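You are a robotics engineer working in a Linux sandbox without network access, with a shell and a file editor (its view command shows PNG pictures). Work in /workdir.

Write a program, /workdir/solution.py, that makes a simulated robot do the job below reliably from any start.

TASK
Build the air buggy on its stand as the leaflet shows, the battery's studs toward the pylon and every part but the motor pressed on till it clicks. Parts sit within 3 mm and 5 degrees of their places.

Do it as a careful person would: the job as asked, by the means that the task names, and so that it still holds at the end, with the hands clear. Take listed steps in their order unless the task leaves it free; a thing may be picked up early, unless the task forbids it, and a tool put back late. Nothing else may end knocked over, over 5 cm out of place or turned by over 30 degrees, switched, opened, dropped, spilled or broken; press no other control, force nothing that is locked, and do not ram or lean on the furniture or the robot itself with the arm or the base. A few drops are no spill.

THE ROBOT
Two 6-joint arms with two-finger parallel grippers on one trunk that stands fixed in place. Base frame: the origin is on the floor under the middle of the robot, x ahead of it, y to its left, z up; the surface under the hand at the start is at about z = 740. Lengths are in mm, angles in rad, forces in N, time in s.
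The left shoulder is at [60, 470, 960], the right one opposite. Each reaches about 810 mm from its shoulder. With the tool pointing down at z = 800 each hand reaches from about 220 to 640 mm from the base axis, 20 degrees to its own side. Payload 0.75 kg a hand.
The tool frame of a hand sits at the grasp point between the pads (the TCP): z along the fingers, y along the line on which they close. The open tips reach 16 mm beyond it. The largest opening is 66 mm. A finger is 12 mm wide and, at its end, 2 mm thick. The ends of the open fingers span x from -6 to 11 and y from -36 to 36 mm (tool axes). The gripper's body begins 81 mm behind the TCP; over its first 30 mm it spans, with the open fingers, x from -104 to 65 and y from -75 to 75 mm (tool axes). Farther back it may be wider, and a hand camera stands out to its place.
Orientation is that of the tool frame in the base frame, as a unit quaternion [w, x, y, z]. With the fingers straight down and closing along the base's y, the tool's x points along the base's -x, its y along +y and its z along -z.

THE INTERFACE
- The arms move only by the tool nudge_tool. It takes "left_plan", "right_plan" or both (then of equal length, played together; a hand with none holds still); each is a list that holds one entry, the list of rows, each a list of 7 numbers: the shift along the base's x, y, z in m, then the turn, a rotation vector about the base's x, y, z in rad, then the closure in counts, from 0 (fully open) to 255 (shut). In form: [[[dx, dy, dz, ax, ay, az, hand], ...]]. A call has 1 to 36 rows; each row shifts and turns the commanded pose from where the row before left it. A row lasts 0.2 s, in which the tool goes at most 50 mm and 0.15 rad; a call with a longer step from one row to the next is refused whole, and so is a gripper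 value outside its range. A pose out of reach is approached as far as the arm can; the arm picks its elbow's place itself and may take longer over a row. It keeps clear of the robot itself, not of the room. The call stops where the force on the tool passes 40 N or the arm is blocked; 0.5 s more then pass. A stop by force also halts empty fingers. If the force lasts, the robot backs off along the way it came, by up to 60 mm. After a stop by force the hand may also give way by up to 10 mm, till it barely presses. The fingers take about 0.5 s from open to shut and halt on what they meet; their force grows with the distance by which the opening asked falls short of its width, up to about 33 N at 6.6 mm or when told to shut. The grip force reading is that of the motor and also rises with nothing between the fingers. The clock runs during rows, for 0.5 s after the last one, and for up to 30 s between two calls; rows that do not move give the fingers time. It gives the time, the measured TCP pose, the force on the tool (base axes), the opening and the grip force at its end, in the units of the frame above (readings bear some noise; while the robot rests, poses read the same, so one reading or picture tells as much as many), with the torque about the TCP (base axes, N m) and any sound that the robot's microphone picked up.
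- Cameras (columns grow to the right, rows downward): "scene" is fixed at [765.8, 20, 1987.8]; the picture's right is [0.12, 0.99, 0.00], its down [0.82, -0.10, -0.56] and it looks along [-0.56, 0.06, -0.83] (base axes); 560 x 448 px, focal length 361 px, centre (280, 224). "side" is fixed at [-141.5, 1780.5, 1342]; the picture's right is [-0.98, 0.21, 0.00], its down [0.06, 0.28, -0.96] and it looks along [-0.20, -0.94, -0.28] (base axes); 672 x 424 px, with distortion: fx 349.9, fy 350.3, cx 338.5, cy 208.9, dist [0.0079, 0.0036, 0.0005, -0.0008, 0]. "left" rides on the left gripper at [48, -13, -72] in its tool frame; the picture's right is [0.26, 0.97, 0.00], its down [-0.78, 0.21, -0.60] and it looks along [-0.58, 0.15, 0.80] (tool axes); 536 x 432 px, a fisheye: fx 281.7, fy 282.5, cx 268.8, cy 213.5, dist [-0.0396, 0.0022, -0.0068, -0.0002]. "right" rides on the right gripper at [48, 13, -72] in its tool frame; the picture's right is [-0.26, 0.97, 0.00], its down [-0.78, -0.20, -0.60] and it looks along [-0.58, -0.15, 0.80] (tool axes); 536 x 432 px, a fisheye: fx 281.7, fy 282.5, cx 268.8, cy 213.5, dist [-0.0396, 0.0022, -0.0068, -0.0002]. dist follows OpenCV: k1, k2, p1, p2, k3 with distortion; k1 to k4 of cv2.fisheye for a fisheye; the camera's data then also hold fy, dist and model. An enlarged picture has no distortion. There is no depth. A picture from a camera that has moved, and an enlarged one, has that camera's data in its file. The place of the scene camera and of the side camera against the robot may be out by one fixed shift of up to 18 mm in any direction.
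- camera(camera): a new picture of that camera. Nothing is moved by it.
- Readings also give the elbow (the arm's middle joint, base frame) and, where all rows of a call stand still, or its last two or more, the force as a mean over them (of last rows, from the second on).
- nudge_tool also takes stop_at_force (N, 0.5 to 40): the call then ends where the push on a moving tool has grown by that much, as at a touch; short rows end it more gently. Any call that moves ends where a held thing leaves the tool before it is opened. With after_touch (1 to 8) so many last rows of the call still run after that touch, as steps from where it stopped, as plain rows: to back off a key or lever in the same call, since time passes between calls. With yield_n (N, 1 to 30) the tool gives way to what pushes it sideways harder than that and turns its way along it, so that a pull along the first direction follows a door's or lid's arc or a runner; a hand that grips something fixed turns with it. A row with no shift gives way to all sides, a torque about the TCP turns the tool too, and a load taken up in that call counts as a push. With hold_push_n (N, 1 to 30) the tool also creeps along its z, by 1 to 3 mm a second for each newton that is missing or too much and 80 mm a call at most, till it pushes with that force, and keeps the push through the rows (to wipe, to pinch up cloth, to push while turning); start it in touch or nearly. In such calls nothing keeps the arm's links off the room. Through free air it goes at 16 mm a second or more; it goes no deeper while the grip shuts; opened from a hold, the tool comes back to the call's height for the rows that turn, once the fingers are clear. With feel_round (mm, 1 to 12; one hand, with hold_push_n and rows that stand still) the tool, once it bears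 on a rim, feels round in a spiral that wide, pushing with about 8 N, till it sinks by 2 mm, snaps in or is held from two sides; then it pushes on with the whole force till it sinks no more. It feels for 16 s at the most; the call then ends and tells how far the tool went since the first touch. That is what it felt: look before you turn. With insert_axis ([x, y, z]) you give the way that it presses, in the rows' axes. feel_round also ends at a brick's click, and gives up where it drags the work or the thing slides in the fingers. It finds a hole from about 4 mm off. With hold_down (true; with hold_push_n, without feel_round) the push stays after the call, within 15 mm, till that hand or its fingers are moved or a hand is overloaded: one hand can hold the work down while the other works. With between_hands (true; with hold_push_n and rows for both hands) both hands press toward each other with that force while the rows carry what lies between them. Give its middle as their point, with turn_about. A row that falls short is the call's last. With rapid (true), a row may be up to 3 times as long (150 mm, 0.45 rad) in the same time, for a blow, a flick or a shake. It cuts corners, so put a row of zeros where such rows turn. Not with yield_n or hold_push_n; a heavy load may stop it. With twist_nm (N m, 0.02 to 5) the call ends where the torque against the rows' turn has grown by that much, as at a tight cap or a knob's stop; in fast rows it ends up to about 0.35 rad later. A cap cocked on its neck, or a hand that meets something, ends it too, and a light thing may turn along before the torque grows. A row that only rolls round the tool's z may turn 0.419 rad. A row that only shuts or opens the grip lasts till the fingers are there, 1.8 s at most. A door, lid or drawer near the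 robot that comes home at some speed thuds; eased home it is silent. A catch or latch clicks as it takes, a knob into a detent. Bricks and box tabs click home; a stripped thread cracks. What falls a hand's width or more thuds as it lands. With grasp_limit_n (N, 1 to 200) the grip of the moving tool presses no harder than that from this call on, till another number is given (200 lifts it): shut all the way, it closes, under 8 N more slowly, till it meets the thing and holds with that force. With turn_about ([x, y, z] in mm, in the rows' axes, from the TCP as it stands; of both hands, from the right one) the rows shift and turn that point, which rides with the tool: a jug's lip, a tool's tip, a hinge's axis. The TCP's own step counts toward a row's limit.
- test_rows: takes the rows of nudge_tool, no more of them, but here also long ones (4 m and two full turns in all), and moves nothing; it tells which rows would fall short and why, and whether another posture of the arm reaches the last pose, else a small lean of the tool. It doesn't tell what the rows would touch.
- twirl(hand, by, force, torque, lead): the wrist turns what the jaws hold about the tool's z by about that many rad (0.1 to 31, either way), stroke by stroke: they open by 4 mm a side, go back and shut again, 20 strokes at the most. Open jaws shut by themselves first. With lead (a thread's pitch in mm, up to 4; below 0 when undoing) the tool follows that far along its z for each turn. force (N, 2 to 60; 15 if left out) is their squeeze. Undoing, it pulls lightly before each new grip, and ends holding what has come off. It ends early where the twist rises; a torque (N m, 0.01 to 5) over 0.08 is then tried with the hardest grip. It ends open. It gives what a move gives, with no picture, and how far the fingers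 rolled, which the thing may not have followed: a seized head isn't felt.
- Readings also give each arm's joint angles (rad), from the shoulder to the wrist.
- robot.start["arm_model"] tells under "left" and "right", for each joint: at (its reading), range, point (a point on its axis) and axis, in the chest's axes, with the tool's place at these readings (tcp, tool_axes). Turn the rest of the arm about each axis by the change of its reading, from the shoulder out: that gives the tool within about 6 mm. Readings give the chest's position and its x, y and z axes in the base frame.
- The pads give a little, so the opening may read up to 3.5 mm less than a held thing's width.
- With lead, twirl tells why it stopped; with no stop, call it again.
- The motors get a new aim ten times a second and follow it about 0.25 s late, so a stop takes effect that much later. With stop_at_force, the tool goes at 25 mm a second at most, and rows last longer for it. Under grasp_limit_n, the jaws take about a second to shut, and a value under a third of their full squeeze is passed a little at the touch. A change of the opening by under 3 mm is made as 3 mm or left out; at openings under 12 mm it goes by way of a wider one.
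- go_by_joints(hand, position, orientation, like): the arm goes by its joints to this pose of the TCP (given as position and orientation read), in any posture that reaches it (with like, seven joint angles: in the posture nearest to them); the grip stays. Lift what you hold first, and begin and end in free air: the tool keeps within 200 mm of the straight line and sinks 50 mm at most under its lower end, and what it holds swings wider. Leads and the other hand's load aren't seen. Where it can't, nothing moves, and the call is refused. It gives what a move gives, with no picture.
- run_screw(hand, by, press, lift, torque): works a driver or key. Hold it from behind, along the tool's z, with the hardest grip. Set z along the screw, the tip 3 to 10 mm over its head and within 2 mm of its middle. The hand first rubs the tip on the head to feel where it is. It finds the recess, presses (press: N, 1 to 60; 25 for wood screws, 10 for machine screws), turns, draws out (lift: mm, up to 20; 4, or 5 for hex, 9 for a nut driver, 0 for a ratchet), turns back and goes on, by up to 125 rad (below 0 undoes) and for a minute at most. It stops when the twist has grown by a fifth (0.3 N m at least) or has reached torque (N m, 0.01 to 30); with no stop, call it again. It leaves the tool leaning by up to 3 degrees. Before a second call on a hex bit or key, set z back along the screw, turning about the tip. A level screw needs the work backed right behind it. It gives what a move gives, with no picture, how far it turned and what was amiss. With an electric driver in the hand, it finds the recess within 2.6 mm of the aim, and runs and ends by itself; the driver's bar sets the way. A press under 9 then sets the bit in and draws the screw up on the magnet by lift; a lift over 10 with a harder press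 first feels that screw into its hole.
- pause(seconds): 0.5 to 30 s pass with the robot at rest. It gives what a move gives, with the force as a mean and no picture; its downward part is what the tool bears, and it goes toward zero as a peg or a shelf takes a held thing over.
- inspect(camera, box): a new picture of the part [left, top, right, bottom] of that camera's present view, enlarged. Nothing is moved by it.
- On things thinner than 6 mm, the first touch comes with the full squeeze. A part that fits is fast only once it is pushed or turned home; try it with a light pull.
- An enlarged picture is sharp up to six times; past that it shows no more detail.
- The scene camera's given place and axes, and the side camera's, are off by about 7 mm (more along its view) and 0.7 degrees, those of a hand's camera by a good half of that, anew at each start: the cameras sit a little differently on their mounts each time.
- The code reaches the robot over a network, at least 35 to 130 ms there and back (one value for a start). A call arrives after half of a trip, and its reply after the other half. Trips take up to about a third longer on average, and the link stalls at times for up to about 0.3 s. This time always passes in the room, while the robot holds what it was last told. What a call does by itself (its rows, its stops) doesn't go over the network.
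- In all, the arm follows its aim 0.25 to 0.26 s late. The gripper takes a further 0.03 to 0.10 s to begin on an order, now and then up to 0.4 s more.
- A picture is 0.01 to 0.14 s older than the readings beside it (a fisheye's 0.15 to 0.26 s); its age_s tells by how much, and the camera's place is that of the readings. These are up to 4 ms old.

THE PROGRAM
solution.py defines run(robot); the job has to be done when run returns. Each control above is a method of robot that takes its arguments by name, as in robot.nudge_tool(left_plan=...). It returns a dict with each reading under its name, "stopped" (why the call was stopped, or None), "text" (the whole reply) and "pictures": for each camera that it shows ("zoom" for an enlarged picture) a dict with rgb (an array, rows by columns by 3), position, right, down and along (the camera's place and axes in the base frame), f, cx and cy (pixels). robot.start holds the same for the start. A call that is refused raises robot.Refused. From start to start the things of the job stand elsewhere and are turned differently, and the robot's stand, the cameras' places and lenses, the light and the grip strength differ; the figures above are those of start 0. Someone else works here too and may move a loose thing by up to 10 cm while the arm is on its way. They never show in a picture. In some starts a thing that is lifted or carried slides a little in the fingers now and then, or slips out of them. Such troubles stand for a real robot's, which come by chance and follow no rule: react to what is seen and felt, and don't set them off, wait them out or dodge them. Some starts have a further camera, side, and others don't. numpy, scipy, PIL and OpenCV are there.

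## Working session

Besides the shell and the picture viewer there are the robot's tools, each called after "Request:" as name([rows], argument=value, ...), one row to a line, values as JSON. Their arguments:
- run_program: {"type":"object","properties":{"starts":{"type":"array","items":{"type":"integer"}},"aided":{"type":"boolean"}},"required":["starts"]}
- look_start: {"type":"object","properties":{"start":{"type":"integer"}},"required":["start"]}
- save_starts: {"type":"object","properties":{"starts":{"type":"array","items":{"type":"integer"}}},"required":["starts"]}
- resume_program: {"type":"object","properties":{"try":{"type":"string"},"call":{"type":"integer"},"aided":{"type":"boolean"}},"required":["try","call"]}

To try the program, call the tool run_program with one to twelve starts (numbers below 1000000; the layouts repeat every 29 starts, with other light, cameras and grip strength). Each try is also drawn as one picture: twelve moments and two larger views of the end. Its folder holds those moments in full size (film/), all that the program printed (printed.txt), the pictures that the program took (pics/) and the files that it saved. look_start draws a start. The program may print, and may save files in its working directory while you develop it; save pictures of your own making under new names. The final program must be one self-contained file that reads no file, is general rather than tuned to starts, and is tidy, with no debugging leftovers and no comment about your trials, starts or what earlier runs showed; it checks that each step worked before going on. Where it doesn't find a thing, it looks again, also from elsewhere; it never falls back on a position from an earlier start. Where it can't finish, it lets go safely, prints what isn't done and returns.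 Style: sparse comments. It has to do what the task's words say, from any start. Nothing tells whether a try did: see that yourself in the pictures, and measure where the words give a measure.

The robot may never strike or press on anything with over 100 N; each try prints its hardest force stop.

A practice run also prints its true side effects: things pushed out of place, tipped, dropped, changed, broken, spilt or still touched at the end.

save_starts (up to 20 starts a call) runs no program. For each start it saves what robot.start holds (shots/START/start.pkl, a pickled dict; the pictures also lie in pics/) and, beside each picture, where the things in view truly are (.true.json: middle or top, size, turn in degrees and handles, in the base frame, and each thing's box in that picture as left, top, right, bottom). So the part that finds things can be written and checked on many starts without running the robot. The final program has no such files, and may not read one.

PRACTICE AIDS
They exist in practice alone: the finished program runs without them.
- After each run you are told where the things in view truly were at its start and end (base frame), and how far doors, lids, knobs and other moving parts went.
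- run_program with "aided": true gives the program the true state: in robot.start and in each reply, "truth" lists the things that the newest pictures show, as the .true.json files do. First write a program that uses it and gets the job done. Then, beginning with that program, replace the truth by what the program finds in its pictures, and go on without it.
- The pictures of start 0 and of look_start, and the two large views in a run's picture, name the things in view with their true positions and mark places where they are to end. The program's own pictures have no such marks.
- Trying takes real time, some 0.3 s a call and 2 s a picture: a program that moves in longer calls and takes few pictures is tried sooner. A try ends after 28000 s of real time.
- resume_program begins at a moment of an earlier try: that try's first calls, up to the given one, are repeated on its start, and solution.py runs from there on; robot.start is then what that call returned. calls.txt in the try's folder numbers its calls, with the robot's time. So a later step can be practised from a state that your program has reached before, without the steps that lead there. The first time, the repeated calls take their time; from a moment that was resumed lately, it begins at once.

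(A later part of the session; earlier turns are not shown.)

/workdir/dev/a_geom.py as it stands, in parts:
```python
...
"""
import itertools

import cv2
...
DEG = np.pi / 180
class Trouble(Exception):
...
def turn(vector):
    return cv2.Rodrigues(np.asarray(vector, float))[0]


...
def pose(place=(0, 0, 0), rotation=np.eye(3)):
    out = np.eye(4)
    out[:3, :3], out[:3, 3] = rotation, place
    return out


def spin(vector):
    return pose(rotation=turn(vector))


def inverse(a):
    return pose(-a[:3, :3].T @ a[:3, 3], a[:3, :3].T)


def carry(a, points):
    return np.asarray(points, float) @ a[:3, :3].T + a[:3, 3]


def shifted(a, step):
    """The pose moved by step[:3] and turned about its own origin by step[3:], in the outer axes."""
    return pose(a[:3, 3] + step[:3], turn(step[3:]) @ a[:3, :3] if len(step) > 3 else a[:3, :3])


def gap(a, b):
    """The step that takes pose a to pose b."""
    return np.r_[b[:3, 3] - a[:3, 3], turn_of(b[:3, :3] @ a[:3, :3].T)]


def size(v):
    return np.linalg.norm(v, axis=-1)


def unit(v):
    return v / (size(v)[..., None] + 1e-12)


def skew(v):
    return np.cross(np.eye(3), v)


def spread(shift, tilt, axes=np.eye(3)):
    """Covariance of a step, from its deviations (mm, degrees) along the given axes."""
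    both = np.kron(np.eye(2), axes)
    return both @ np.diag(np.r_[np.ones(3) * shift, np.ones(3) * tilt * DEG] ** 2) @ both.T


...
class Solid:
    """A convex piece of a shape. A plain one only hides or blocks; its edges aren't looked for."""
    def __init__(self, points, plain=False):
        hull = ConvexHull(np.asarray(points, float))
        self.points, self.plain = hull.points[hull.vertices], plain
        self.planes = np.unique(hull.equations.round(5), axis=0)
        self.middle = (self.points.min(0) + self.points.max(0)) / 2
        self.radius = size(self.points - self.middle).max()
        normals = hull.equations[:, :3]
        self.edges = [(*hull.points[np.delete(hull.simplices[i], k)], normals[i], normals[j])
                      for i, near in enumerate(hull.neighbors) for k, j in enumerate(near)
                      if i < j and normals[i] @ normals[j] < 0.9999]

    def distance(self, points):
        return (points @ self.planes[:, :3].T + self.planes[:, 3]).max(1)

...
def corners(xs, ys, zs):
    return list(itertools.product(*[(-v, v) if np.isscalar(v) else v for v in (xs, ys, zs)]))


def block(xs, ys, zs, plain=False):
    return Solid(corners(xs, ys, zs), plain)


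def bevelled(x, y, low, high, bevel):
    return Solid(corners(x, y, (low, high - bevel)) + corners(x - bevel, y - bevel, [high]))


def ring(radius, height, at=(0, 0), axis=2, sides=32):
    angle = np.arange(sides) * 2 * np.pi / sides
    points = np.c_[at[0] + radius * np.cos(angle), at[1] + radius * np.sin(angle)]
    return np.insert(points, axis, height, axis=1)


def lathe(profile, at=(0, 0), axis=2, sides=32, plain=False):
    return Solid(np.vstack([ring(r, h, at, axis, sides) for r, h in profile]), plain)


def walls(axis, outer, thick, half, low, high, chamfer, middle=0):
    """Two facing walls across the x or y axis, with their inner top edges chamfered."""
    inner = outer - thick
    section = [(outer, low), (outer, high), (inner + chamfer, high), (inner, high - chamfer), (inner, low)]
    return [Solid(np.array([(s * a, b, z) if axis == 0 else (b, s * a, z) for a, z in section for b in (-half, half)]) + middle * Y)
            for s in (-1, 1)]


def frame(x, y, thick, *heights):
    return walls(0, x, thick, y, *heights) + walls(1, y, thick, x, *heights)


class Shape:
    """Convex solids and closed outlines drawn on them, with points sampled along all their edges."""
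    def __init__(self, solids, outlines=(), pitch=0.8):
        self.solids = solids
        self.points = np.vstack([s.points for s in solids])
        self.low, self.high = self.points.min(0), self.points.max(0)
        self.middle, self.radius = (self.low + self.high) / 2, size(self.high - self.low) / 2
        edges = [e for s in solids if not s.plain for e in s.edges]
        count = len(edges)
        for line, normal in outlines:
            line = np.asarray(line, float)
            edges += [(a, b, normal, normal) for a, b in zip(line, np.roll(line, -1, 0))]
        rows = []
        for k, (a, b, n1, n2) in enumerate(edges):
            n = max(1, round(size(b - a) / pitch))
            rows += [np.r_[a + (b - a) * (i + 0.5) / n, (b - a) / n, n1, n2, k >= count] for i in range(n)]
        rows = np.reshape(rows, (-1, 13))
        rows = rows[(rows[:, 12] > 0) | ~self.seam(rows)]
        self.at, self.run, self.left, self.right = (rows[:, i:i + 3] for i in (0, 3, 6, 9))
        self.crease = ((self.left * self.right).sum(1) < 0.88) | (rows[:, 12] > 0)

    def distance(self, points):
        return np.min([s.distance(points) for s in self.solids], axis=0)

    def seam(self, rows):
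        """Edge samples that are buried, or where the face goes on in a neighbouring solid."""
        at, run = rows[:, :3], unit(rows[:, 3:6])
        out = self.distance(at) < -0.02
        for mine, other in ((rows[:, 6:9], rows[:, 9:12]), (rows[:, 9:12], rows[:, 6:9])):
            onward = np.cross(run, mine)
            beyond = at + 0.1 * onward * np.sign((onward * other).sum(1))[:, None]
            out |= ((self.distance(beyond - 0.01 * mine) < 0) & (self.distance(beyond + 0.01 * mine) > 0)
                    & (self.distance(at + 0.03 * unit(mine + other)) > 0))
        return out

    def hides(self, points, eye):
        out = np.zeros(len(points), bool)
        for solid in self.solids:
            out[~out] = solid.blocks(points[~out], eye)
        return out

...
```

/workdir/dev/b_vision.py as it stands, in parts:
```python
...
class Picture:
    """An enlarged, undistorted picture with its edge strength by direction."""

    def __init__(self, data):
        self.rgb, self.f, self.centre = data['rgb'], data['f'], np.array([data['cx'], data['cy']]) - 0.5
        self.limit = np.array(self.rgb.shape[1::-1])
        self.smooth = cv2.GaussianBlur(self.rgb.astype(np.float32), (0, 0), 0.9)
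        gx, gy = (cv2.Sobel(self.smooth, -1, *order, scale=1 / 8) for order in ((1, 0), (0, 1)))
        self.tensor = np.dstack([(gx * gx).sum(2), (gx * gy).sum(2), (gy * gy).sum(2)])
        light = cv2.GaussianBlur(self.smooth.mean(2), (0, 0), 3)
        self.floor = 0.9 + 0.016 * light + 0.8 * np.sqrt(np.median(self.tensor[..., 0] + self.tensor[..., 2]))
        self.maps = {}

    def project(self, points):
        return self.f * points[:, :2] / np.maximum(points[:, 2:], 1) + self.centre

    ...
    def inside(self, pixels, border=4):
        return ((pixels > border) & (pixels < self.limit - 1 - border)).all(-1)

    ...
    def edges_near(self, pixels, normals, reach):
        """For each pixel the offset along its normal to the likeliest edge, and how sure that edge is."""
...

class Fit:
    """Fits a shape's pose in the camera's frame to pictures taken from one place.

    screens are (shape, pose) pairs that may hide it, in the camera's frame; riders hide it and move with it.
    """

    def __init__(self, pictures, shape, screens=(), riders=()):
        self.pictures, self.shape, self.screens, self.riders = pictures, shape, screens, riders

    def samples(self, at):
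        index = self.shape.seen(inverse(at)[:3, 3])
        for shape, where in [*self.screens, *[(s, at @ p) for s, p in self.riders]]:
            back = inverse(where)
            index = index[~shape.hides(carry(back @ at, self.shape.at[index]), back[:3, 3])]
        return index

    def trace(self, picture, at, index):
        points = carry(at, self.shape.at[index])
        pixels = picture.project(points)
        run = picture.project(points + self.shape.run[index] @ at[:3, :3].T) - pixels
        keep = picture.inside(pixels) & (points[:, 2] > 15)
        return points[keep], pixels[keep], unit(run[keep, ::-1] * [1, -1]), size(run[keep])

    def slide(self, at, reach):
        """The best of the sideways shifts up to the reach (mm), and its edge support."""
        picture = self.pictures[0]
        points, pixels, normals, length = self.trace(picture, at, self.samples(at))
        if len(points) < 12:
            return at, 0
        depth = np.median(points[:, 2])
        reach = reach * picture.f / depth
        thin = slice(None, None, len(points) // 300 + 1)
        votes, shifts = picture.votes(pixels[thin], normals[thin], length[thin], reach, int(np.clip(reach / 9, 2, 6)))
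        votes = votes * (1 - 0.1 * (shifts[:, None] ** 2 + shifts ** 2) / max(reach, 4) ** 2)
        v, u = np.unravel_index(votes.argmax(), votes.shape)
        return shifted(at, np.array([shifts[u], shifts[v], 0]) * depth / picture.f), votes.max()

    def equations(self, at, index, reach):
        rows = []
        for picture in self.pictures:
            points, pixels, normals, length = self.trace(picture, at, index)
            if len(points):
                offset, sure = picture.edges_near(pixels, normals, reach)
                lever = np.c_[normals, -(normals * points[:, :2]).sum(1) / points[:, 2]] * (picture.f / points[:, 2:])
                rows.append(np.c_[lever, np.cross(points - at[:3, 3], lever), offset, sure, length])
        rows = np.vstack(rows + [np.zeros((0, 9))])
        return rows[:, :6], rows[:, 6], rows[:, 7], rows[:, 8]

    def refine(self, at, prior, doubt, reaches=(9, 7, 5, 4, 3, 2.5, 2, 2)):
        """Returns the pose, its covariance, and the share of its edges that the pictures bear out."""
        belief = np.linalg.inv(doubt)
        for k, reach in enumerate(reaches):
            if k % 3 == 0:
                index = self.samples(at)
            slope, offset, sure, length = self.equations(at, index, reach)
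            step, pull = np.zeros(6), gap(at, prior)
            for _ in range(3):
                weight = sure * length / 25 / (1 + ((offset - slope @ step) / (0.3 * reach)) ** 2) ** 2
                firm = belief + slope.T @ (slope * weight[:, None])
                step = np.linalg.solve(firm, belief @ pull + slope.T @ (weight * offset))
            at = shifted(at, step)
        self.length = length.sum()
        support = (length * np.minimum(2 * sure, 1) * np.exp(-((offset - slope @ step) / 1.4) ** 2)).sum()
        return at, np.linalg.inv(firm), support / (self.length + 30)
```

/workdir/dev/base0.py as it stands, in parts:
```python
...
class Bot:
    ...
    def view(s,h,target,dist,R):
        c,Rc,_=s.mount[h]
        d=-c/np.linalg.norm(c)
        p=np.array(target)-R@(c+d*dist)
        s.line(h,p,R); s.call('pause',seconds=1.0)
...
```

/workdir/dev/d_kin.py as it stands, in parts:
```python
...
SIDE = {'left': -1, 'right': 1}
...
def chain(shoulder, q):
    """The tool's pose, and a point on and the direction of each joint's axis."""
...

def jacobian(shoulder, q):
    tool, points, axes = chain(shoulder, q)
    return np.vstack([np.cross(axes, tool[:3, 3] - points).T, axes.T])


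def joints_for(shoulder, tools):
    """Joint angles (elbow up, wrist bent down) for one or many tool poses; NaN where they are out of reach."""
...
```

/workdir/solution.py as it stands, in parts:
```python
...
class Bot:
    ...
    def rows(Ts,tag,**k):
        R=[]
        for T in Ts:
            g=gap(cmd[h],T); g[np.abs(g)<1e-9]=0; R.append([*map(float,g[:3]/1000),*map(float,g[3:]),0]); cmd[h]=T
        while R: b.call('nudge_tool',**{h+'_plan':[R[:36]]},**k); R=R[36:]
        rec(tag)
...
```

View /workdir/pics/a.png

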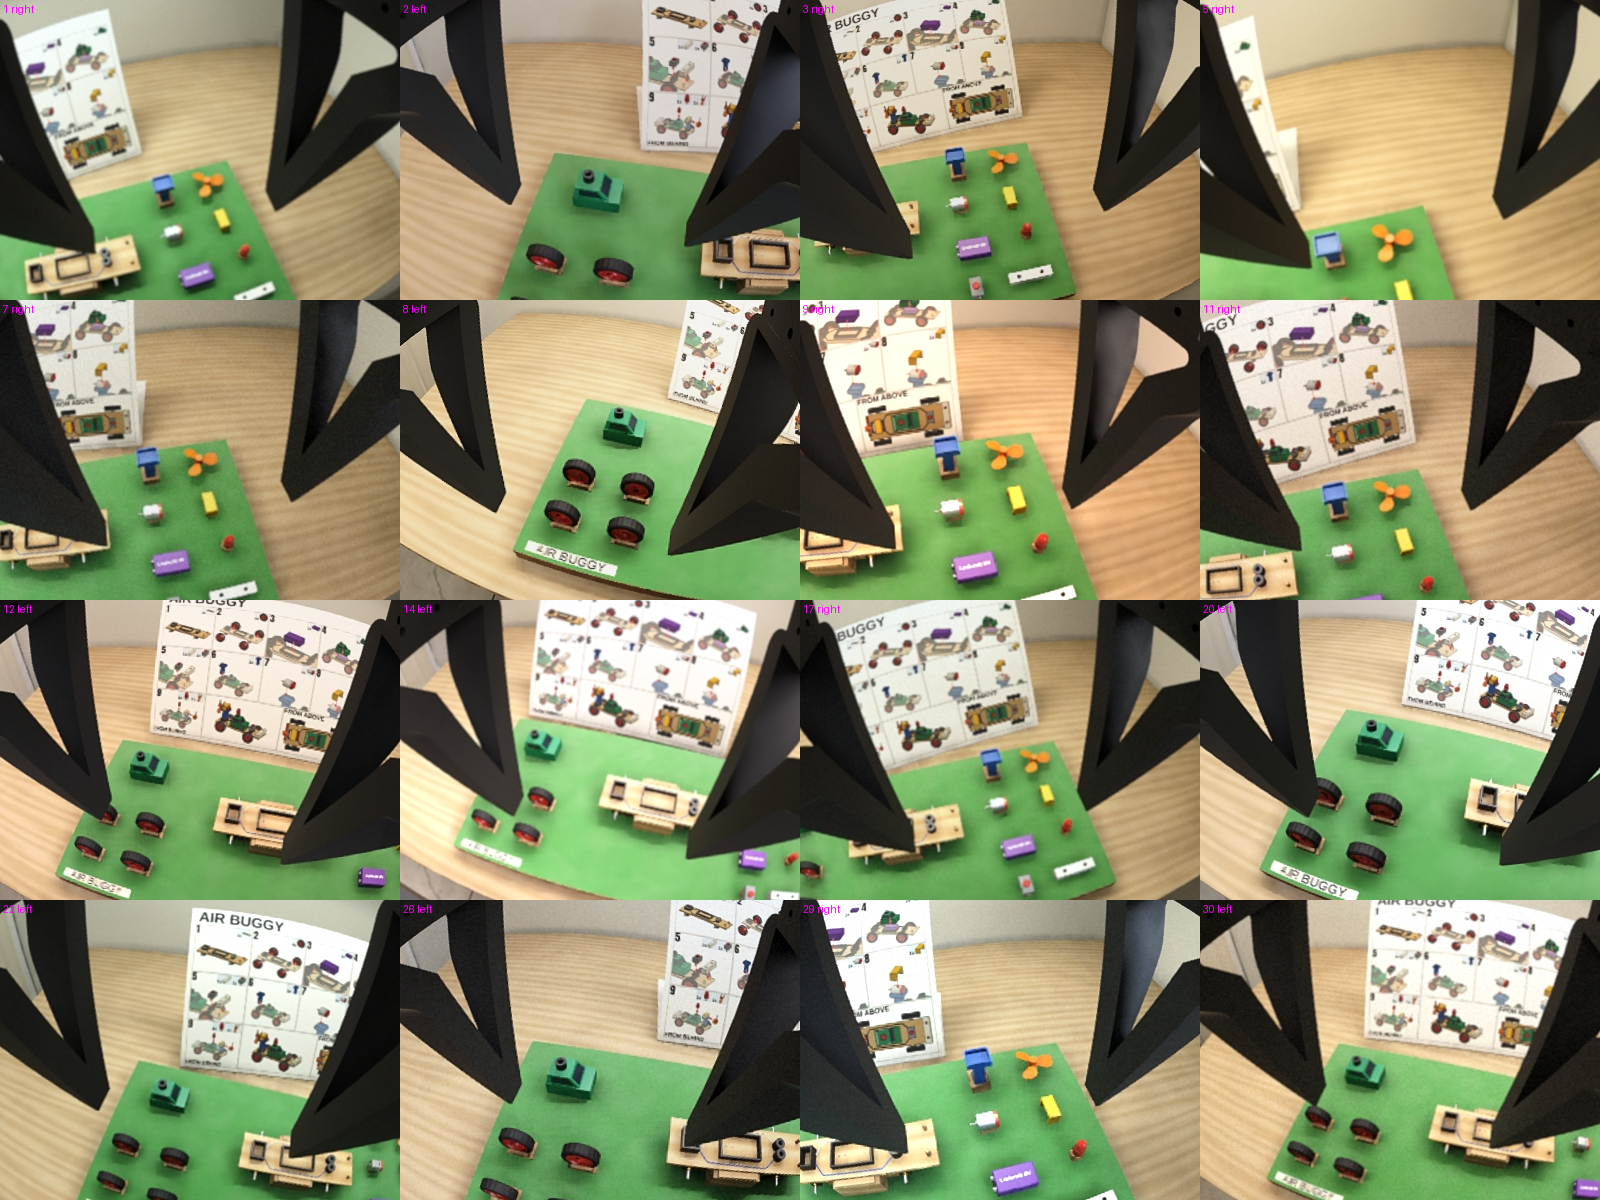

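```bash
cd /workdir/dev
cat > c_models.py <<'EOF'


# ---------------------------------------------------------------- the kit

MAT = -32


def chassis():
    solids = [block(28, (-98, 85), (-4.6, 0)), *frame(16, 26.8, 2.5, 0, 8, 1.2), *frame(13.2, 10.2, 2.8, 0, 12, 1.2, 62),
              block(38, 30, (MAT, -4.6), True), block(23, 50, (MAT, -4.6), True)]
    for s in (-1, 1):
        solids += [lathe([(2.5, 0), (2.5, 9.2), (1.7, 10)], (s * 16, -89)), lathe([(6.8, 0), (6.8, 11)], (s * 7, -54)),
                   block((s * 29, s * 35), 26, (-4.6, 1), True)]
        for y in (-58, 58):
            solids += [lathe([(2, s * 30), (2, s * 39.4), (1.4, s * 40)], (y, -10), 0, 16),
                       lathe([(4, s * 28), (4, s * 30)], (y, -10), 0, 16),
                       block((s * 24, s * 28), (y - 7, y + 7), (-15, -4.6), True)]
    return Shape(solids, [(ring(3.37, 11, (s * 7, -54)), Z) for s in (-1, 1)])


def wheel():
    tyre = lathe([(19.2, -6.5), (21, -5), (21, 5), (19.2, 6.5)], axis=0, sides=48)
    rings = ((15, -1), (15, 1), (5, -1), (3.3, -1), (4.5, 1))
    return Shape([tyre], [(ring(r, s * 6.5, axis=0), s * X) for r, s in rings])


def battery():
    body = Solid(corners(13.25, (-24, 21), (0, 16)) + corners(12.05, (-22.8, 19.8), [17.2]))
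    return Shape([body] + [lathe([(3.2, 21), (3.2, 24)], (x, 8.2), 1) for x in (-6.3, 6.3)])


def cab():
    roof = Solid(corners(17, (-16, 27), [21]) + corners(15, (-4, 25), [36]))
    lines = [(ring(4.2, 47, (0, 11)), Z),
             ([(-14, -14.7, 22.9), (14, -14.7, 22.9), (13, -5.9, 33.9), (-13, -5.9, 33.9)], unit(np.array([0, -5, 4])))]
    lines += [([(s * 16.75, -9, 24), (s * 16.75, 21, 24), (s * 15.45, 20, 34), (s * 15.45, -2, 34)], s * X) for s in (-1, 1)]
    return Shape([block(18.65, 29.5, (0, 21)), roof, lathe([(7, 36), (7, 47)], (0, 11))], lines)


def switch():
    return Shape([bevelled(13, 8, 0, 12.7, 1), lathe([(5, 12.7), (5, 15.7), (4, 16.7)])]
                 + [lathe([(1.4, -10), (2, -9.4), (2, 0)], (x, 0), sides=16) for x in (-7, 7)])


def bumper():
    return Shape([block(30, 7, (0, 13.5))], [(ring(2.85, 13.5, (x, 0)), Z) for x in (-16, 16)])


def pylon():
    head = Solid(corners(10, 7, [40]) + corners(12.9, 15.5, (44, 47)))
    return Shape([block(10, 7, (0, 40)), head, *walls(0, 12.9, 2.6, 12.9, 47, 53, 1.2), *walls(1, 15.5, 2.6, 12.9, 47, 51, 1)])


def motor():
    section = np.array([(i * x, 0, k * z) for x, z in ((5.8, 7.5), (8.3, 5.4), (9.7, 2.5), (10, 0)) for i in (-1, 1) for k in (-1, 1)])
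    can = Solid(np.vstack([section * [1 - b / 10, 0, 1 - b / 7.5] + y * Y for y, b in ((-12.5, .9), (-11.6, 0), (11.6, 0), (12.5, .9))]))
    return Shape([can, lathe([(3, 12.5), (3, 14)], axis=1, sides=16), lathe([(1, 14), (1, 22)], axis=1, sides=12)],
                 [([(-5, -7.5, s * 7.5), (5, -7.5, s * 7.5)], s * Z) for s in (-1, 1)])


def clamp():
    return Shape([bevelled(15.5, 8, 13.2, 17.2, 1.2)] + [block((s * 15.5, s * 13), 8, (0, 13.2)) for s in (-1, 1)])


def beacon():
    return Shape([lathe([(7, 0), (7, 10.7)]), lathe([(6, 10.7), (6, 16), (5.5, 20.2), (2.5, 23)]),
                  lathe([(1.4, -10), (2, -9.4), (2, 0)], sides=16)])


def propeller():
    stations = np.array([(6, 3.1, 1.5), (9, 5.1, 2.6), (13, 7.5, 3.1), (17, 9.3, 3), (21, 9.8, 3), (24.5, 8.7, 3), (27.3, 6.6, 3), (29.5, 3.7, 1.8)])
    solids, lines = [lathe([(6.2, 2), (6.2, 15), (5.2, 16)], axis=1)], []
    for k in range(3):
        lead, trail = (carry(spin(Y * k * 120 * DEG), stations[:, [1, 2, 0]] * [s, s, 1] + 7.15 * Y) for s in (1, -1))
        lines.append((np.vstack([lead, trail[::-1]]), Y))
        inner = [0.9 * a + 0.1 * b for a, b in ((lead, trail), (trail, lead))]
        solids += [Solid([edge[j] - t * Y for edge in inner for j in (i, i + 1) for t in (0.3, 1)], True) for i in range(len(lead) - 1)]
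    return Shape(solids, lines)


def turns(axis, count):
    return np.array([spin(axis * 2 * np.pi * k / count) for k in range(count)])


class Kind:
    """A kind of part.

    It goes on along `way`, touching its seat over the last `travel` mm. `twins` are the turns that leave it
    looking the same, `rolls` those that are free on its seat. `sites` are (middle, axis, width, cost) of grips.
    It is laid out in the pose `stored` above the mat, maybe in a holder.
    """

    def __init__(self, name, shape, colour, seats, travel, sites, way=-Z, twins=turns(Z, 1), rolls=None, stored=pose(), holder=None):
        self.name, self.shape, self.colour, self.seats, self.travel, self.sites = name, shape, colour, seats, travel, sites
        self.way, self.twins, self.rolls = way, twins, twins if rolls is None else rolls
        self.stored, self.holder = stored, holder and Shape(holder)


def tube(radius, height, x=0):
    return lathe([(radius, -height), (radius, -0.2)], (x, 0), sides=16, plain=True)


CHASSIS = Kind('chassis', chassis(), 'wood', [], 0, [], stored=pose(-MAT * Z))
WHEEL = Kind('wheel', wheel(), 'black', [pose((s * 36.7, y, -10), turn(Z * np.pi * (s < 0))) for s in (1, -1) for y in (-58, 58)], 10,
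             [((x, 0, 0), Y, 42, c) for x, c in ((0, 0), (2, .3), (-2, .5))], way=-X, twins=turns(X, 24),
             stored=pose(21 * Z), holder=[block(10, 12, (-21, -13), True), block(7, 17, (-21, -17.5), True)])
BATTERY = Kind('battery', battery(), 'purple', [pose()], 8,
               [((0, -1.5, z), X, 26.5, c) for z, c in ((8.6, 0), (13, .2), (15, .6), (16.5, 1.5))]
               + [((0, -1.5, 8.6), Z, 17.2, 1)])
CAB = Kind('cab', cab(), 'teal', [pose()], 17.2,
           [((0, y, z), X, 37.3, c) for y, z, c in ((0, 12, 0), (0, 16, .3), (-12, 14, 1), (12, 14, 1))]
           + [((0, 0, 14), Y, 59, 3)])
SWITCH = Kind('switch', switch(), 'red', [pose((0, -54, 11))], 10,
              [((0, 0, z), axis, w, c) for axis, w in ((X, 26), (Y, 16)) for z, c in ((6, 0), (8.5, .3), (10.5, 1))],
              twins=turns(Z, 2), stored=pose(11.3 * Z), holder=[tube(7, 11.3, x) for x in (-7, 7)])
BUMPER = Kind('bumper', bumper(), 'white', [pose((0, -89, 0))], 10,
              [((0, 0, z), Y, 14, c) for z, c in ((6.75, 0), (9, .3), (11, 1))] + [((0, 0, 6.75), Z, 13.5, 1), ((0, 0, 8), X, 60, 4)],
              twins=turns(Z, 2))
PYLON = Kind('pylon', pylon(), 'blue', [pose((0, 62, 0))], 12,
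             [((0, 0, 47), X, 25.8, 0), ((0, 0, 46.5), Y, 31, 0), ((0, 0, 28), X, 20, 0), ((0, 0, 24), Y, 14, 0)],
             twins=turns(Z, 2), holder=[block(15.7, 12.7, (0, 12), True)])
MOTOR = Kind('motor', motor(), 'red', [pose((0, 62, 54.5))], 6,
             [((0, 0, z), X, 20, c) for z, c in ((0, 0), (2.5, .2), (4, .6), (5.5, 2))] + [((0, 0, 0), Z, 15, 2)],
             twins=turns(Y, 2), stored=pose(15.3 * Z), holder=[block(10, 12, (-15.3, -7.6), True)])
CLAMP = Kind('clamp', clamp(), 'yellow', [pose((0, 62, 48.8))], 13.2,
             [((0, 0, z), X, 31, c) for z, c in ((12, 0), (8.6, .5))] + [((x, 0, 11), Y, 16, 3) for x in (-11, 11)],
             twins=turns(Z, 2))
BEACON = Kind('beacon', beacon(), 'red', [pose((0, 11, 47))], 10,
              [((0, 0, z), X, 14, c) for z, c in ((6, 0), (8, .3), (10, 1))],
              twins=turns(Z, 24), stored=pose(11.3 * Z), holder=[tube(8.3, 11.3)])
PROPELLER = Kind('propeller', propeller(), 'orange', [pose((0, 76.3, 54.5))], 8,
                 [((0, y, 0), turn(Y * a * DEG) @ X, 12.4, c) for a in range(0, 60, 15) for y, c in ((12, 0), (13.5, .4), (15, 1), (16, 2))],
                 way=-Y, twins=turns(Y, 3), rolls=turns(Y, 24), stored=pose(12 * Z, turn(X * 90 * DEG)),
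                 holder=[lathe([(4, -12), (4, 0)], axis=1, sides=16, plain=True)])
LEAFLET = [WHEEL] * 4 + [BATTERY, CAB, SWITCH, BUMPER, PYLON, MOTOR, CLAMP, BEACON, PROPELLER]
BACKDROP = Shape([Solid(corners((170, 400), 250, [MAT]) + corners((280, 400), 250, [190]), True)])

PAD = 13


@functools.cache
def hand(opening):
    """The gripper in its tool frame; only the fingers' ends have edges to look for."""
    solids = [block(28, 75, (-125, -81), True), block((-104, 65), 28, (-140, -81), True),
              block((30, 72), 35, (-110, -73), True), block(35, 50, (-230, -125), True)]
    for s in (-1, 1):
        tip, knee, root = (np.array(corners(xs, (s * (opening / 2 + a), s * (opening / 2 + b)), [z])) for xs, a, b, z in
                           ((4.9, -0.15, 2, 16), ((-17.4, 12.3), 3.4, 17.8, -20), ((-33, 25), 8, 31, -70)))
        solids += [Solid(np.vstack([tip, knee])), Solid(np.vstack([knee, root]), True)]
    return Shape(solids)
EOF
python - <<'EOF'
s=open('/workdir/dev/a_geom.py').read()
s=s.replace("import itertools\n","import functools\nimport itertools\n")
s=s.replace('''def spread(''','''def lever(frame, point):
    """What a step of the frame, in its own axes, does to a pose that rides on it at the point."""
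    axes = frame[:3, :3]
    return np.block([[axes, skew(frame[:3, 3] - point) @ axes], [0 * axes, axes]])


def spread(''')
s=s.replace('''        self.crease = ((self.left * self.right).sum(1) < 0.88) | (rows[:, 12] > 0)
''','''        self.crease = ((self.left * self.right).sum(1) < 0.88) | (rows[:, 12] > 0)
        skin = np.vstack([np.linspace(a, b, int(size(b - a) / max(2, size(b - a) / 12)) + 2) for s in solids for a, b, *_ in s.edges])
        self.skin = skin[np.unique((skin / 1.5).round(), axis=0, return_index=True)[1]]
''')
s=s.replace('''    def seam(self, rows):''','''    def nearest(self, points, limit):
        """The least distance of the points from the shape, or the limit."""
        points = points[((points > self.low - limit) & (points < self.high + limit)).all(1)]
        for solid in self.solids if len(points) else ():
            near = points[((points > solid.low - limit) & (points < solid.high + limit)).all(1)]
            limit = min(limit, solid.distance(near).min()) if len(near) else limit
        return limit

    def seam(self, rows):''')
s=s.replace('''        self.middle = (self.points.min(0) + self.points.max(0)) / 2
''','''        self.low, self.high, self.volume = self.points.min(0), self.points.max(0), hull.volume
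        self.middle = (self.low + self.high) / 2
''')
s=s.replace('''        self.solids = solids
''','''        self.solids, self.outlines = solids, outlines
''')
s+='''

def clearance(first, second, limit):
    """The least distance between two lists of (shape, pose), or the limit."""
    for (a, at), (b, bt) in itertools.product(first, second):
        if size(carry(at, a.middle) - carry(bt, b.middle)) < a.radius + b.radius + limit:
            between = inverse(at) @ bt
            limit = min(a.nearest(carry(between, b.skin), limit), b.nearest(carry(inverse(between), a.skin), limit))
        if limit <= 0:
            break
    return limit
'''
open('/workdir/dev/a_geom.py','w').write(s)
EOF
time python -c "
from lib import *
import time
print(skew(np.array([1,2,3.]))@[0,0,1],np.cross([1,2,3],[0,0,1]))
t=time.time(); h=hand(30); print(time.time()-t,len(h.skin),len(CHASSIS.shape.skin),len(WHEEL.shape.skin),len(PROPELLER.shape.skin))
t=time.time(); print(clearance([(h,pose([0,0,30],turn(Y*np.pi)))],[(CHASSIS.shape,pose())],10),time.time()-t)
L=pickle.load(open('../runs/006_start0/log.pkl','rb'))
# hue stats on saved starts
import json
st={}
for s in range(32):
    d=pickle.load(open(f'../shots/{s}/start.pkl','rb'))
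    for h in('left','right'):
        hsv=cv2.cvtColor(d['pictures'][h]['rgb'],cv2.COLOR_RGB2HSV)
        for t in json.load(open(f'../shots/{s}/pics/000_{h}.true.json')):
            if 'box' not in t: continue
            l,tp,r,b=t['box']; w,hh=r-l,b-tp; P=hsv[max(0,tp+hh//4):b-hh//4,max(0,l+w//4):r-w//4].reshape(-1,3)
            if len(P)>5: st.setdefault(t['name'],[]).append(np.median(P,0))
        m=(hsv[...,0]>35)&(hsv[...,0]<90)&(hsv[...,1]>60)&(hsv[...,2]>60); st.setdefault('mat',[]).append(np.median(hsv[m],0)); st.setdefault('mat98',[]).append(np.percentile(hsv[m],95,0))
for k,v in st.items(): print(k,len(v),np.percentile(v,[5,25,50,75,95],axis=0).T.round().astype(int).tolist())
"
```

```text
[ 2. -1.  0.] [ 2 -1  0]
0.016794919967651367 1008 2321 608 762
9.578215000000004 0.0009069442749023438
mat 64 [[51, 53, 55, 56, 58], [106, 112, 118, 123, 128], [121, 148, 158, 172, 210]]
mat98 64 [[52, 55, 56, 57, 59], [125, 129, 135, 138, 144], [149, 175, 188, 202, 240]]
real	0m1.513s
user	0m1.156s
sys	0m0.232s
```

```bash
cd /workdir/dev && cat > e_arm.py <<'EOF'


# ---------------------------------------------------------------- moving an arm

STIFFNESS = np.array([55, 290, 265, 150, 175, 20]) * 1000.
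PLAY = np.array([2, 14, 5, 2.5, 3, 3]) / 1000
OPEN = 66


class Stopped(Trouble):
    pass


class Arm:
    """One arm: its calibration, and moves that allow for the sag and the friction of its joints."""

    def __init__(self, robot, name):
        self.robot, self.name = robot, name
        self.shoulder = np.array([60, -470 * SIDE[name], 960.])
        self.flips = np.array([SIDE[name], 1, 1, SIDE[name], 1, SIDE[name]])
        self.offsets, self.base = np.zeros(6), self.shoulder.copy()
        self.sag, self.side, self.closure, self.clicks = np.array([0, -0.02, 0, 0, 0, 0]), np.zeros(6), 0, 0
        self.read(robot.start)
        self.lens = robot.start['pictures'].get(name) or robot.camera(camera=name)['pictures'][name]
        axes = Rotation.from_matrix(np.array([self.lens[k] for k in ('right', 'down', 'along')]).T).as_matrix()
        self.mount = inverse(chain(self.shoulder, self.q)[0]) @ pose(self.lens['position'], axes)
        self.home = pose([230, -400 * SIDE[name], 1010], np.diag([-1, 1, -1]))

    def read(self, reply):
        q = np.delete(reply[self.name + '_joint angles'], 2) * self.flips
        slope = jacobian(self.shoulder, q)[:3]
        miss = reply[self.name + '_position'] - chain(self.shoulder, q)[0][:3, 3]
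        self.q = q + slope.T @ np.linalg.solve(slope @ slope.T + 1e4 * np.eye(3), miss)
        self.width = reply[self.name + '_grip_width']
        self.force = np.array(reply.get(self.name + '_mean force', reply[self.name + '_force']))
        self.clicks += 'click' in reply['text']
        trace(self, reply)  #dev

    def pose_at(self, q):
        return chain(self.base, q + self.offsets)[0]

    def joints(self, tools):
        return joints_for(self.base, tools) - self.offsets

    @property
    def tool(self):
        return self.pose_at(self.q)

    @property
    def camera(self):
        return self.tool @ self.mount

    def jump(self, tool):
        """Goes through free air to a commanded pose, which also tells where the command stands."""
        self.aim = self.joints(tool) + self.sag
        aim = chain(self.shoulder, self.aim)[0]
        self.read(self.robot.go_by_joints(hand=self.name, position=aim[:3, 3].tolist(),
                                          orientation=np.roll(Rotation.from_matrix(aim[:3, :3]).as_quat(), 1).tolist(),
                                          like=np.insert(self.aim * self.flips, 2, 0).tolist()))
        self.side = np.zeros(6)

    def send(self, aims):
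        rows, last = [], chain(self.shoulder, self.aim)[0]
        for aim in aims:
            step = gap(last, chain(self.shoulder, aim)[0])
            for q in np.linspace(self.aim, aim, int(max(size(step[:3]) / 40, size(step[3:]) / 0.125)) + 2)[1:]:
                tool = chain(self.shoulder, q)[0]
                rows.append([*(gap(last, tool) * [.001, .001, .001, 1, 1, 1]).round(9).tolist(), self.closure])
                last = tool
            self.aim = aim
        for k in range(0, len(rows), 36):
            reply = self.robot.nudge_tool(**{self.name + '_plan': [rows[k:k + 36]]})
            self.read(reply)
            if reply['stopped']:
                self.aim = self.q + self.sag
                raise Stopped(f'the {self.name} arm was stopped: {reply["stopped"]}')

    def follow(self, path):
        aims, last = [], self.q
        for q in path:
            self.side = np.clip(self.side + (q - last) / 0.002, -1, 1)
            aims.append(q + self.sag + PLAY * self.side)
            last = q
        self.send(aims + aims[-1:])
        self.sag += 0.4 * np.clip(self.aim - self.q - self.sag - PLAY * self.side, -0.02, 0.02)

    def slide(self, goal, pace=8):
        """A straight move that slows toward its end."""
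        start = self.tool
        step = gap(start, goal)
        share = np.linspace(0, 1, int(1.5 * max(size(step[:3]), 200 * size(step[3:])) / pace) + 3)[1:]
        path = self.joints([shifted(start, step * s) for s in 1 - (1 - share) ** 1.5])
        if np.isnan(path).any():
            raise Trouble(f'the {self.name} arm cannot reach that far')
        self.follow(path)

    def miss(self, goal, point):
        tool = self.tool
        return np.r_[carry(goal, point) - carry(tool, point), gap(tool, goal)[3:]]

    def correct(self, goal, point, way, slack):
        """One small step toward the goal. The point of the tool frame counts most, and less along the way."""
        weight = np.kron(np.diag([1., 20]), np.eye(3))
        weight[:3, :3] -= (1 - slack) * np.outer(way, way)
        slope = weight @ jacobian(self.base, self.q + self.offsets, point)
        miss, lag = weight @ self.miss(goal, point), self.aim - self.q - self.sag
        effort = np.array([10., 10, 10, 5, 5, 1])
        step = np.linalg.solve(slope.T @ slope + np.diag(effort ** 2), slope.T @ miss)
        if step[1] * lag[1] < 0.3 * PLAY[1] * abs(step[1]) and abs(step[1]) < 0.004:
            effort[1] = 2000
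            step = np.linalg.solve(slope.T @ slope + np.diag(effort ** 2), slope.T @ miss)
        moving, sign = np.abs(step) * size(slope.T) > 0.15, np.sign(step)
        lag = np.where(moving, sign * np.clip(sign * lag, 0.6 * PLAY, 2 * PLAY + 0.008), lag)
        self.side = np.where(moving, sign, self.side)
        self.send([self.q + 0.85 * step + self.sag + lag] * 2)

    def settle(self, goal, point=PAD * Z, way=Z, across=0.35, along=0.8, tries=10):
        for _ in range(tries + 1):
            miss = self.miss(goal, point)
            ahead = miss[:3] @ way
            if size(miss[:3] - ahead * way) < across and abs(ahead) < along and size(miss[3:]) < 1.2 * DEG:
                return True
            self.correct(goal, point, way, 1 if abs(ahead) > along else 0.3)
        return False

    def bear(self, force, point):
        """Presses with the force at the point of the tool frame, and gives way to all other sides."""
        slope = jacobian(self.base, self.q + self.offsets, point)
        onward = np.linalg.solve(slope.T @ slope + np.eye(6), slope[:3].T @ unit(force)) * (size(force) > 0)
        self.side = np.clip(onward / 0.001, -1, 1)
        aim = self.q + self.sag + PLAY * self.side + slope[:3].T @ force / STIFFNESS
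        self.send(np.linspace(self.aim, aim, 3)[[1, 2, 2, 2]])

    def grip(self, width):
        closure = int(np.clip(round((OPEN - width) * 255 / OPEN), 0, 255))
        if closure != self.closure:
            self.closure = closure
            self.send([self.aim] * 3)

    def fingers(self):
        return hand(round(2 * self.width) / 2)

    def photograph(self, points, margin):
        """An enlarged picture round the points, or None if they are out of view."""
        seen = carry(inverse(self.camera), points)
        seen = seen[seen[:, 2] > 0.4 * size(seen)]
        if not len(seen):
            return None
        flat = seen[:, :2] / seen[:, 2:]
        half = max(np.ptp(flat, axis=0).max() / 2 + margin / seen[:, 2].mean(), 0.14)
        square = (flat.min(0) + flat.max(0)) / 2 + half * np.array([(-1, -1), (-1, 1), (1, -1), (1, 1)])
        lens = self.lens
        matrix = np.array([[lens['f'], 0, lens['cx']], [0, lens['fy'], lens['cy']], [0, 0, 1.]])
        u, v = np.sort(cv2.fisheye.distortPoints(square[None], matrix, np.array(lens['dist'], float))[0].T)
        left, top, right, bottom = np.clip([u[1], v[1], u[2], v[2]], 0, np.tile(lens['rgb'].shape[1::-1], 2)).round().astype(int).tolist()
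        if min(right - left, bottom - top) < 24:
            return None
        return Picture(self.robot.inspect(camera=self.name, box=[left, top, right, bottom])['pictures']['zoom'], self.camera)
EOF
python - <<'EOF'
s=open('/workdir/dev/d_kin.py').read()
s=s.replace('''def jacobian(shoulder, q):
    tool, points, axes = chain(shoulder, q)
    return np.vstack([np.cross(axes, tool[:3, 3] - points).T, axes.T])''','''def jacobian(shoulder, q, point=(0, 0, 0)):
    tool, points, axes = chain(shoulder, q)
    return np.vstack([np.cross(axes, carry(tool, point) - points).T, axes.T])''')
open('/workdir/dev/d_kin.py','w').write(s)
s=open('/workdir/dev/b_vision.py').read()
s=s.replace('''    def __init__(self, data):
        self.rgb,''','''    def __init__(self, data, camera=np.eye(4)):
        self.camera = camera
        self.rgb,''')
a=s.index('class Fit:')
s=s[:a]+'''class Fit:
    """Fits a shape's pose to a picture. Inside, poses are in the camera's frame.

    screens are (shape, pose) pairs that may hide it; riders are shapes that hide it and move with it.
    """

    def __init__(self, picture, shape, screens=(), riders=()):
        self.picture, self.shape, self.riders = picture, shape, riders
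        self.screens = [(s, inverse(at) @ picture.camera) for s, at in screens]

    def samples(self, at):
        eye = inverse(at)[:3, 3]
        index = self.shape.seen(eye)
        for shape in self.riders:
            index = index[~shape.hides(self.shape.at[index], eye)]
        for shape, back in self.screens:
            index = index[~shape.hides(carry(back @ at, self.shape.at[index]), back[:3, 3])]
        return index

    def trace(self, at, index):
        points = carry(at, self.shape.at[index])
        pixels = self.picture.project(points)
        run = self.picture.project(points + self.shape.run[index] @ at[:3, :3].T) - pixels
        keep = self.picture.inside(pixels) & (points[:, 2] > 15)
        return points[keep], pixels[keep], unit(run[keep, ::-1] * [1, -1]), size(run[keep])

    def slide(self, at, index, reach):
        """The edge support after the best of the sideways shifts up to the reach (mm), and that pose."""
        points, pixels, normals, length = self.trace(at, index)
        if len(points) < 12:
            return 0, at
        scale = self.picture.f / np.median(points[:, 2])
        reach = max(reach * scale, 4)
        thin = slice(None, None, len(points) // 300 + 1)
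        votes, shifts = self.picture.votes(pixels[thin], normals[thin], length[thin], reach, 2 if reach < 25 else 4 if reach < 60 else 6)
        votes = votes * (1 - 0.1 * (shifts[:, None] ** 2 + shifts ** 2) / reach ** 2)
        v, u = np.unravel_index(votes.argmax(), votes.shape)
        return votes.max(), shifted(at, np.array([shifts[u], shifts[v], 0]) / scale)

    def equations(self, at, index, reach):
        points, pixels, normals, length = self.trace(at, index)
        if not len(points):
            return np.zeros((0, 6)), length, length, length
        offset, sure = self.picture.edges_near(pixels, normals, reach)
        slope = np.c_[normals, -(normals * points[:, :2]).sum(1) / points[:, 2]] * (self.picture.f / points[:, 2:])
        return np.c_[slope, np.cross(points - at[:3, 3], slope)], offset, sure, length

    def refine(self, at, prior, doubt, reaches=(9, 7, 5, 4, 3, 2.5, 2, 2)):
        """Returns the share of the edges that the picture bears out, the pose and its covariance."""
        belief = np.linalg.inv(doubt)
        for k, reach in enumerate(reaches):
            if k % 4 == 0:
                index = self.samples(at)
            slope, offset, sure, length = self.equations(at, index, reach)
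            step, pull = np.zeros(6), gap(at, prior)
            for _ in range(3):
                weight = sure * length / 25 / (1 + ((offset - slope @ step) / (0.3 * reach)) ** 2) ** 2
                firm = belief + slope.T @ (slope * weight[:, None])
                step = np.linalg.solve(firm, belief @ pull + slope.T @ (weight * offset))
            at = shifted(at, step)
        support = (length * np.minimum(2 * sure, 1) * np.exp(-((offset - slope @ step) / 1.4) ** 2)).sum()
        return support / (length.sum() + 60), at, np.linalg.inv(firm)

    def best(self, guesses, doubt, tries=8, keep=4):
        """The best fit near any of the guessed poses. Takes and gives poses and covariances in the base frame."""
        camera = self.picture.camera
        axes = np.kron(np.eye(2), camera[:3, :3])
        doubt = axes.T @ doubt @ axes
        reach = 2.5 * np.sqrt(np.diag(doubt)[:2].max())
        draws = np.random.default_rng(0).normal(size=(tries, 6)) @ np.linalg.cholesky(doubt).T
        draws[0], starts = 0, []
        for prior in inverse(camera) @ np.reshape(guesses, (-1, 4, 4)):
            index, ray = self.samples(prior), unit(prior[:3, 3])
            starts += [(*self.slide(shifted(prior, np.r_[ray * (ray @ d[:3]), d[3:]]), index, reach), prior) for d in draws]
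        fits = []
        for _, at, prior in sorted(starts, key=lambda s: -s[0])[:keep]:
            score, at, covariance = self.refine(at, prior, doubt)
            fits.append((score - 0.002 * gap(prior, at) @ np.linalg.solve(doubt, gap(prior, at)), at, prior))
        _, at, prior = max(fits, key=lambda f: f[0])
        score, at, covariance = self.refine(at, prior, doubt, (5, 3, 2, 2))
        shown(self, at, score)  #dev
        return score, camera @ at, axes @ covariance @ axes.T
'''
open('/workdir/dev/b_vision.py','w').write(s)
EOF
```

```text
(no output)
```

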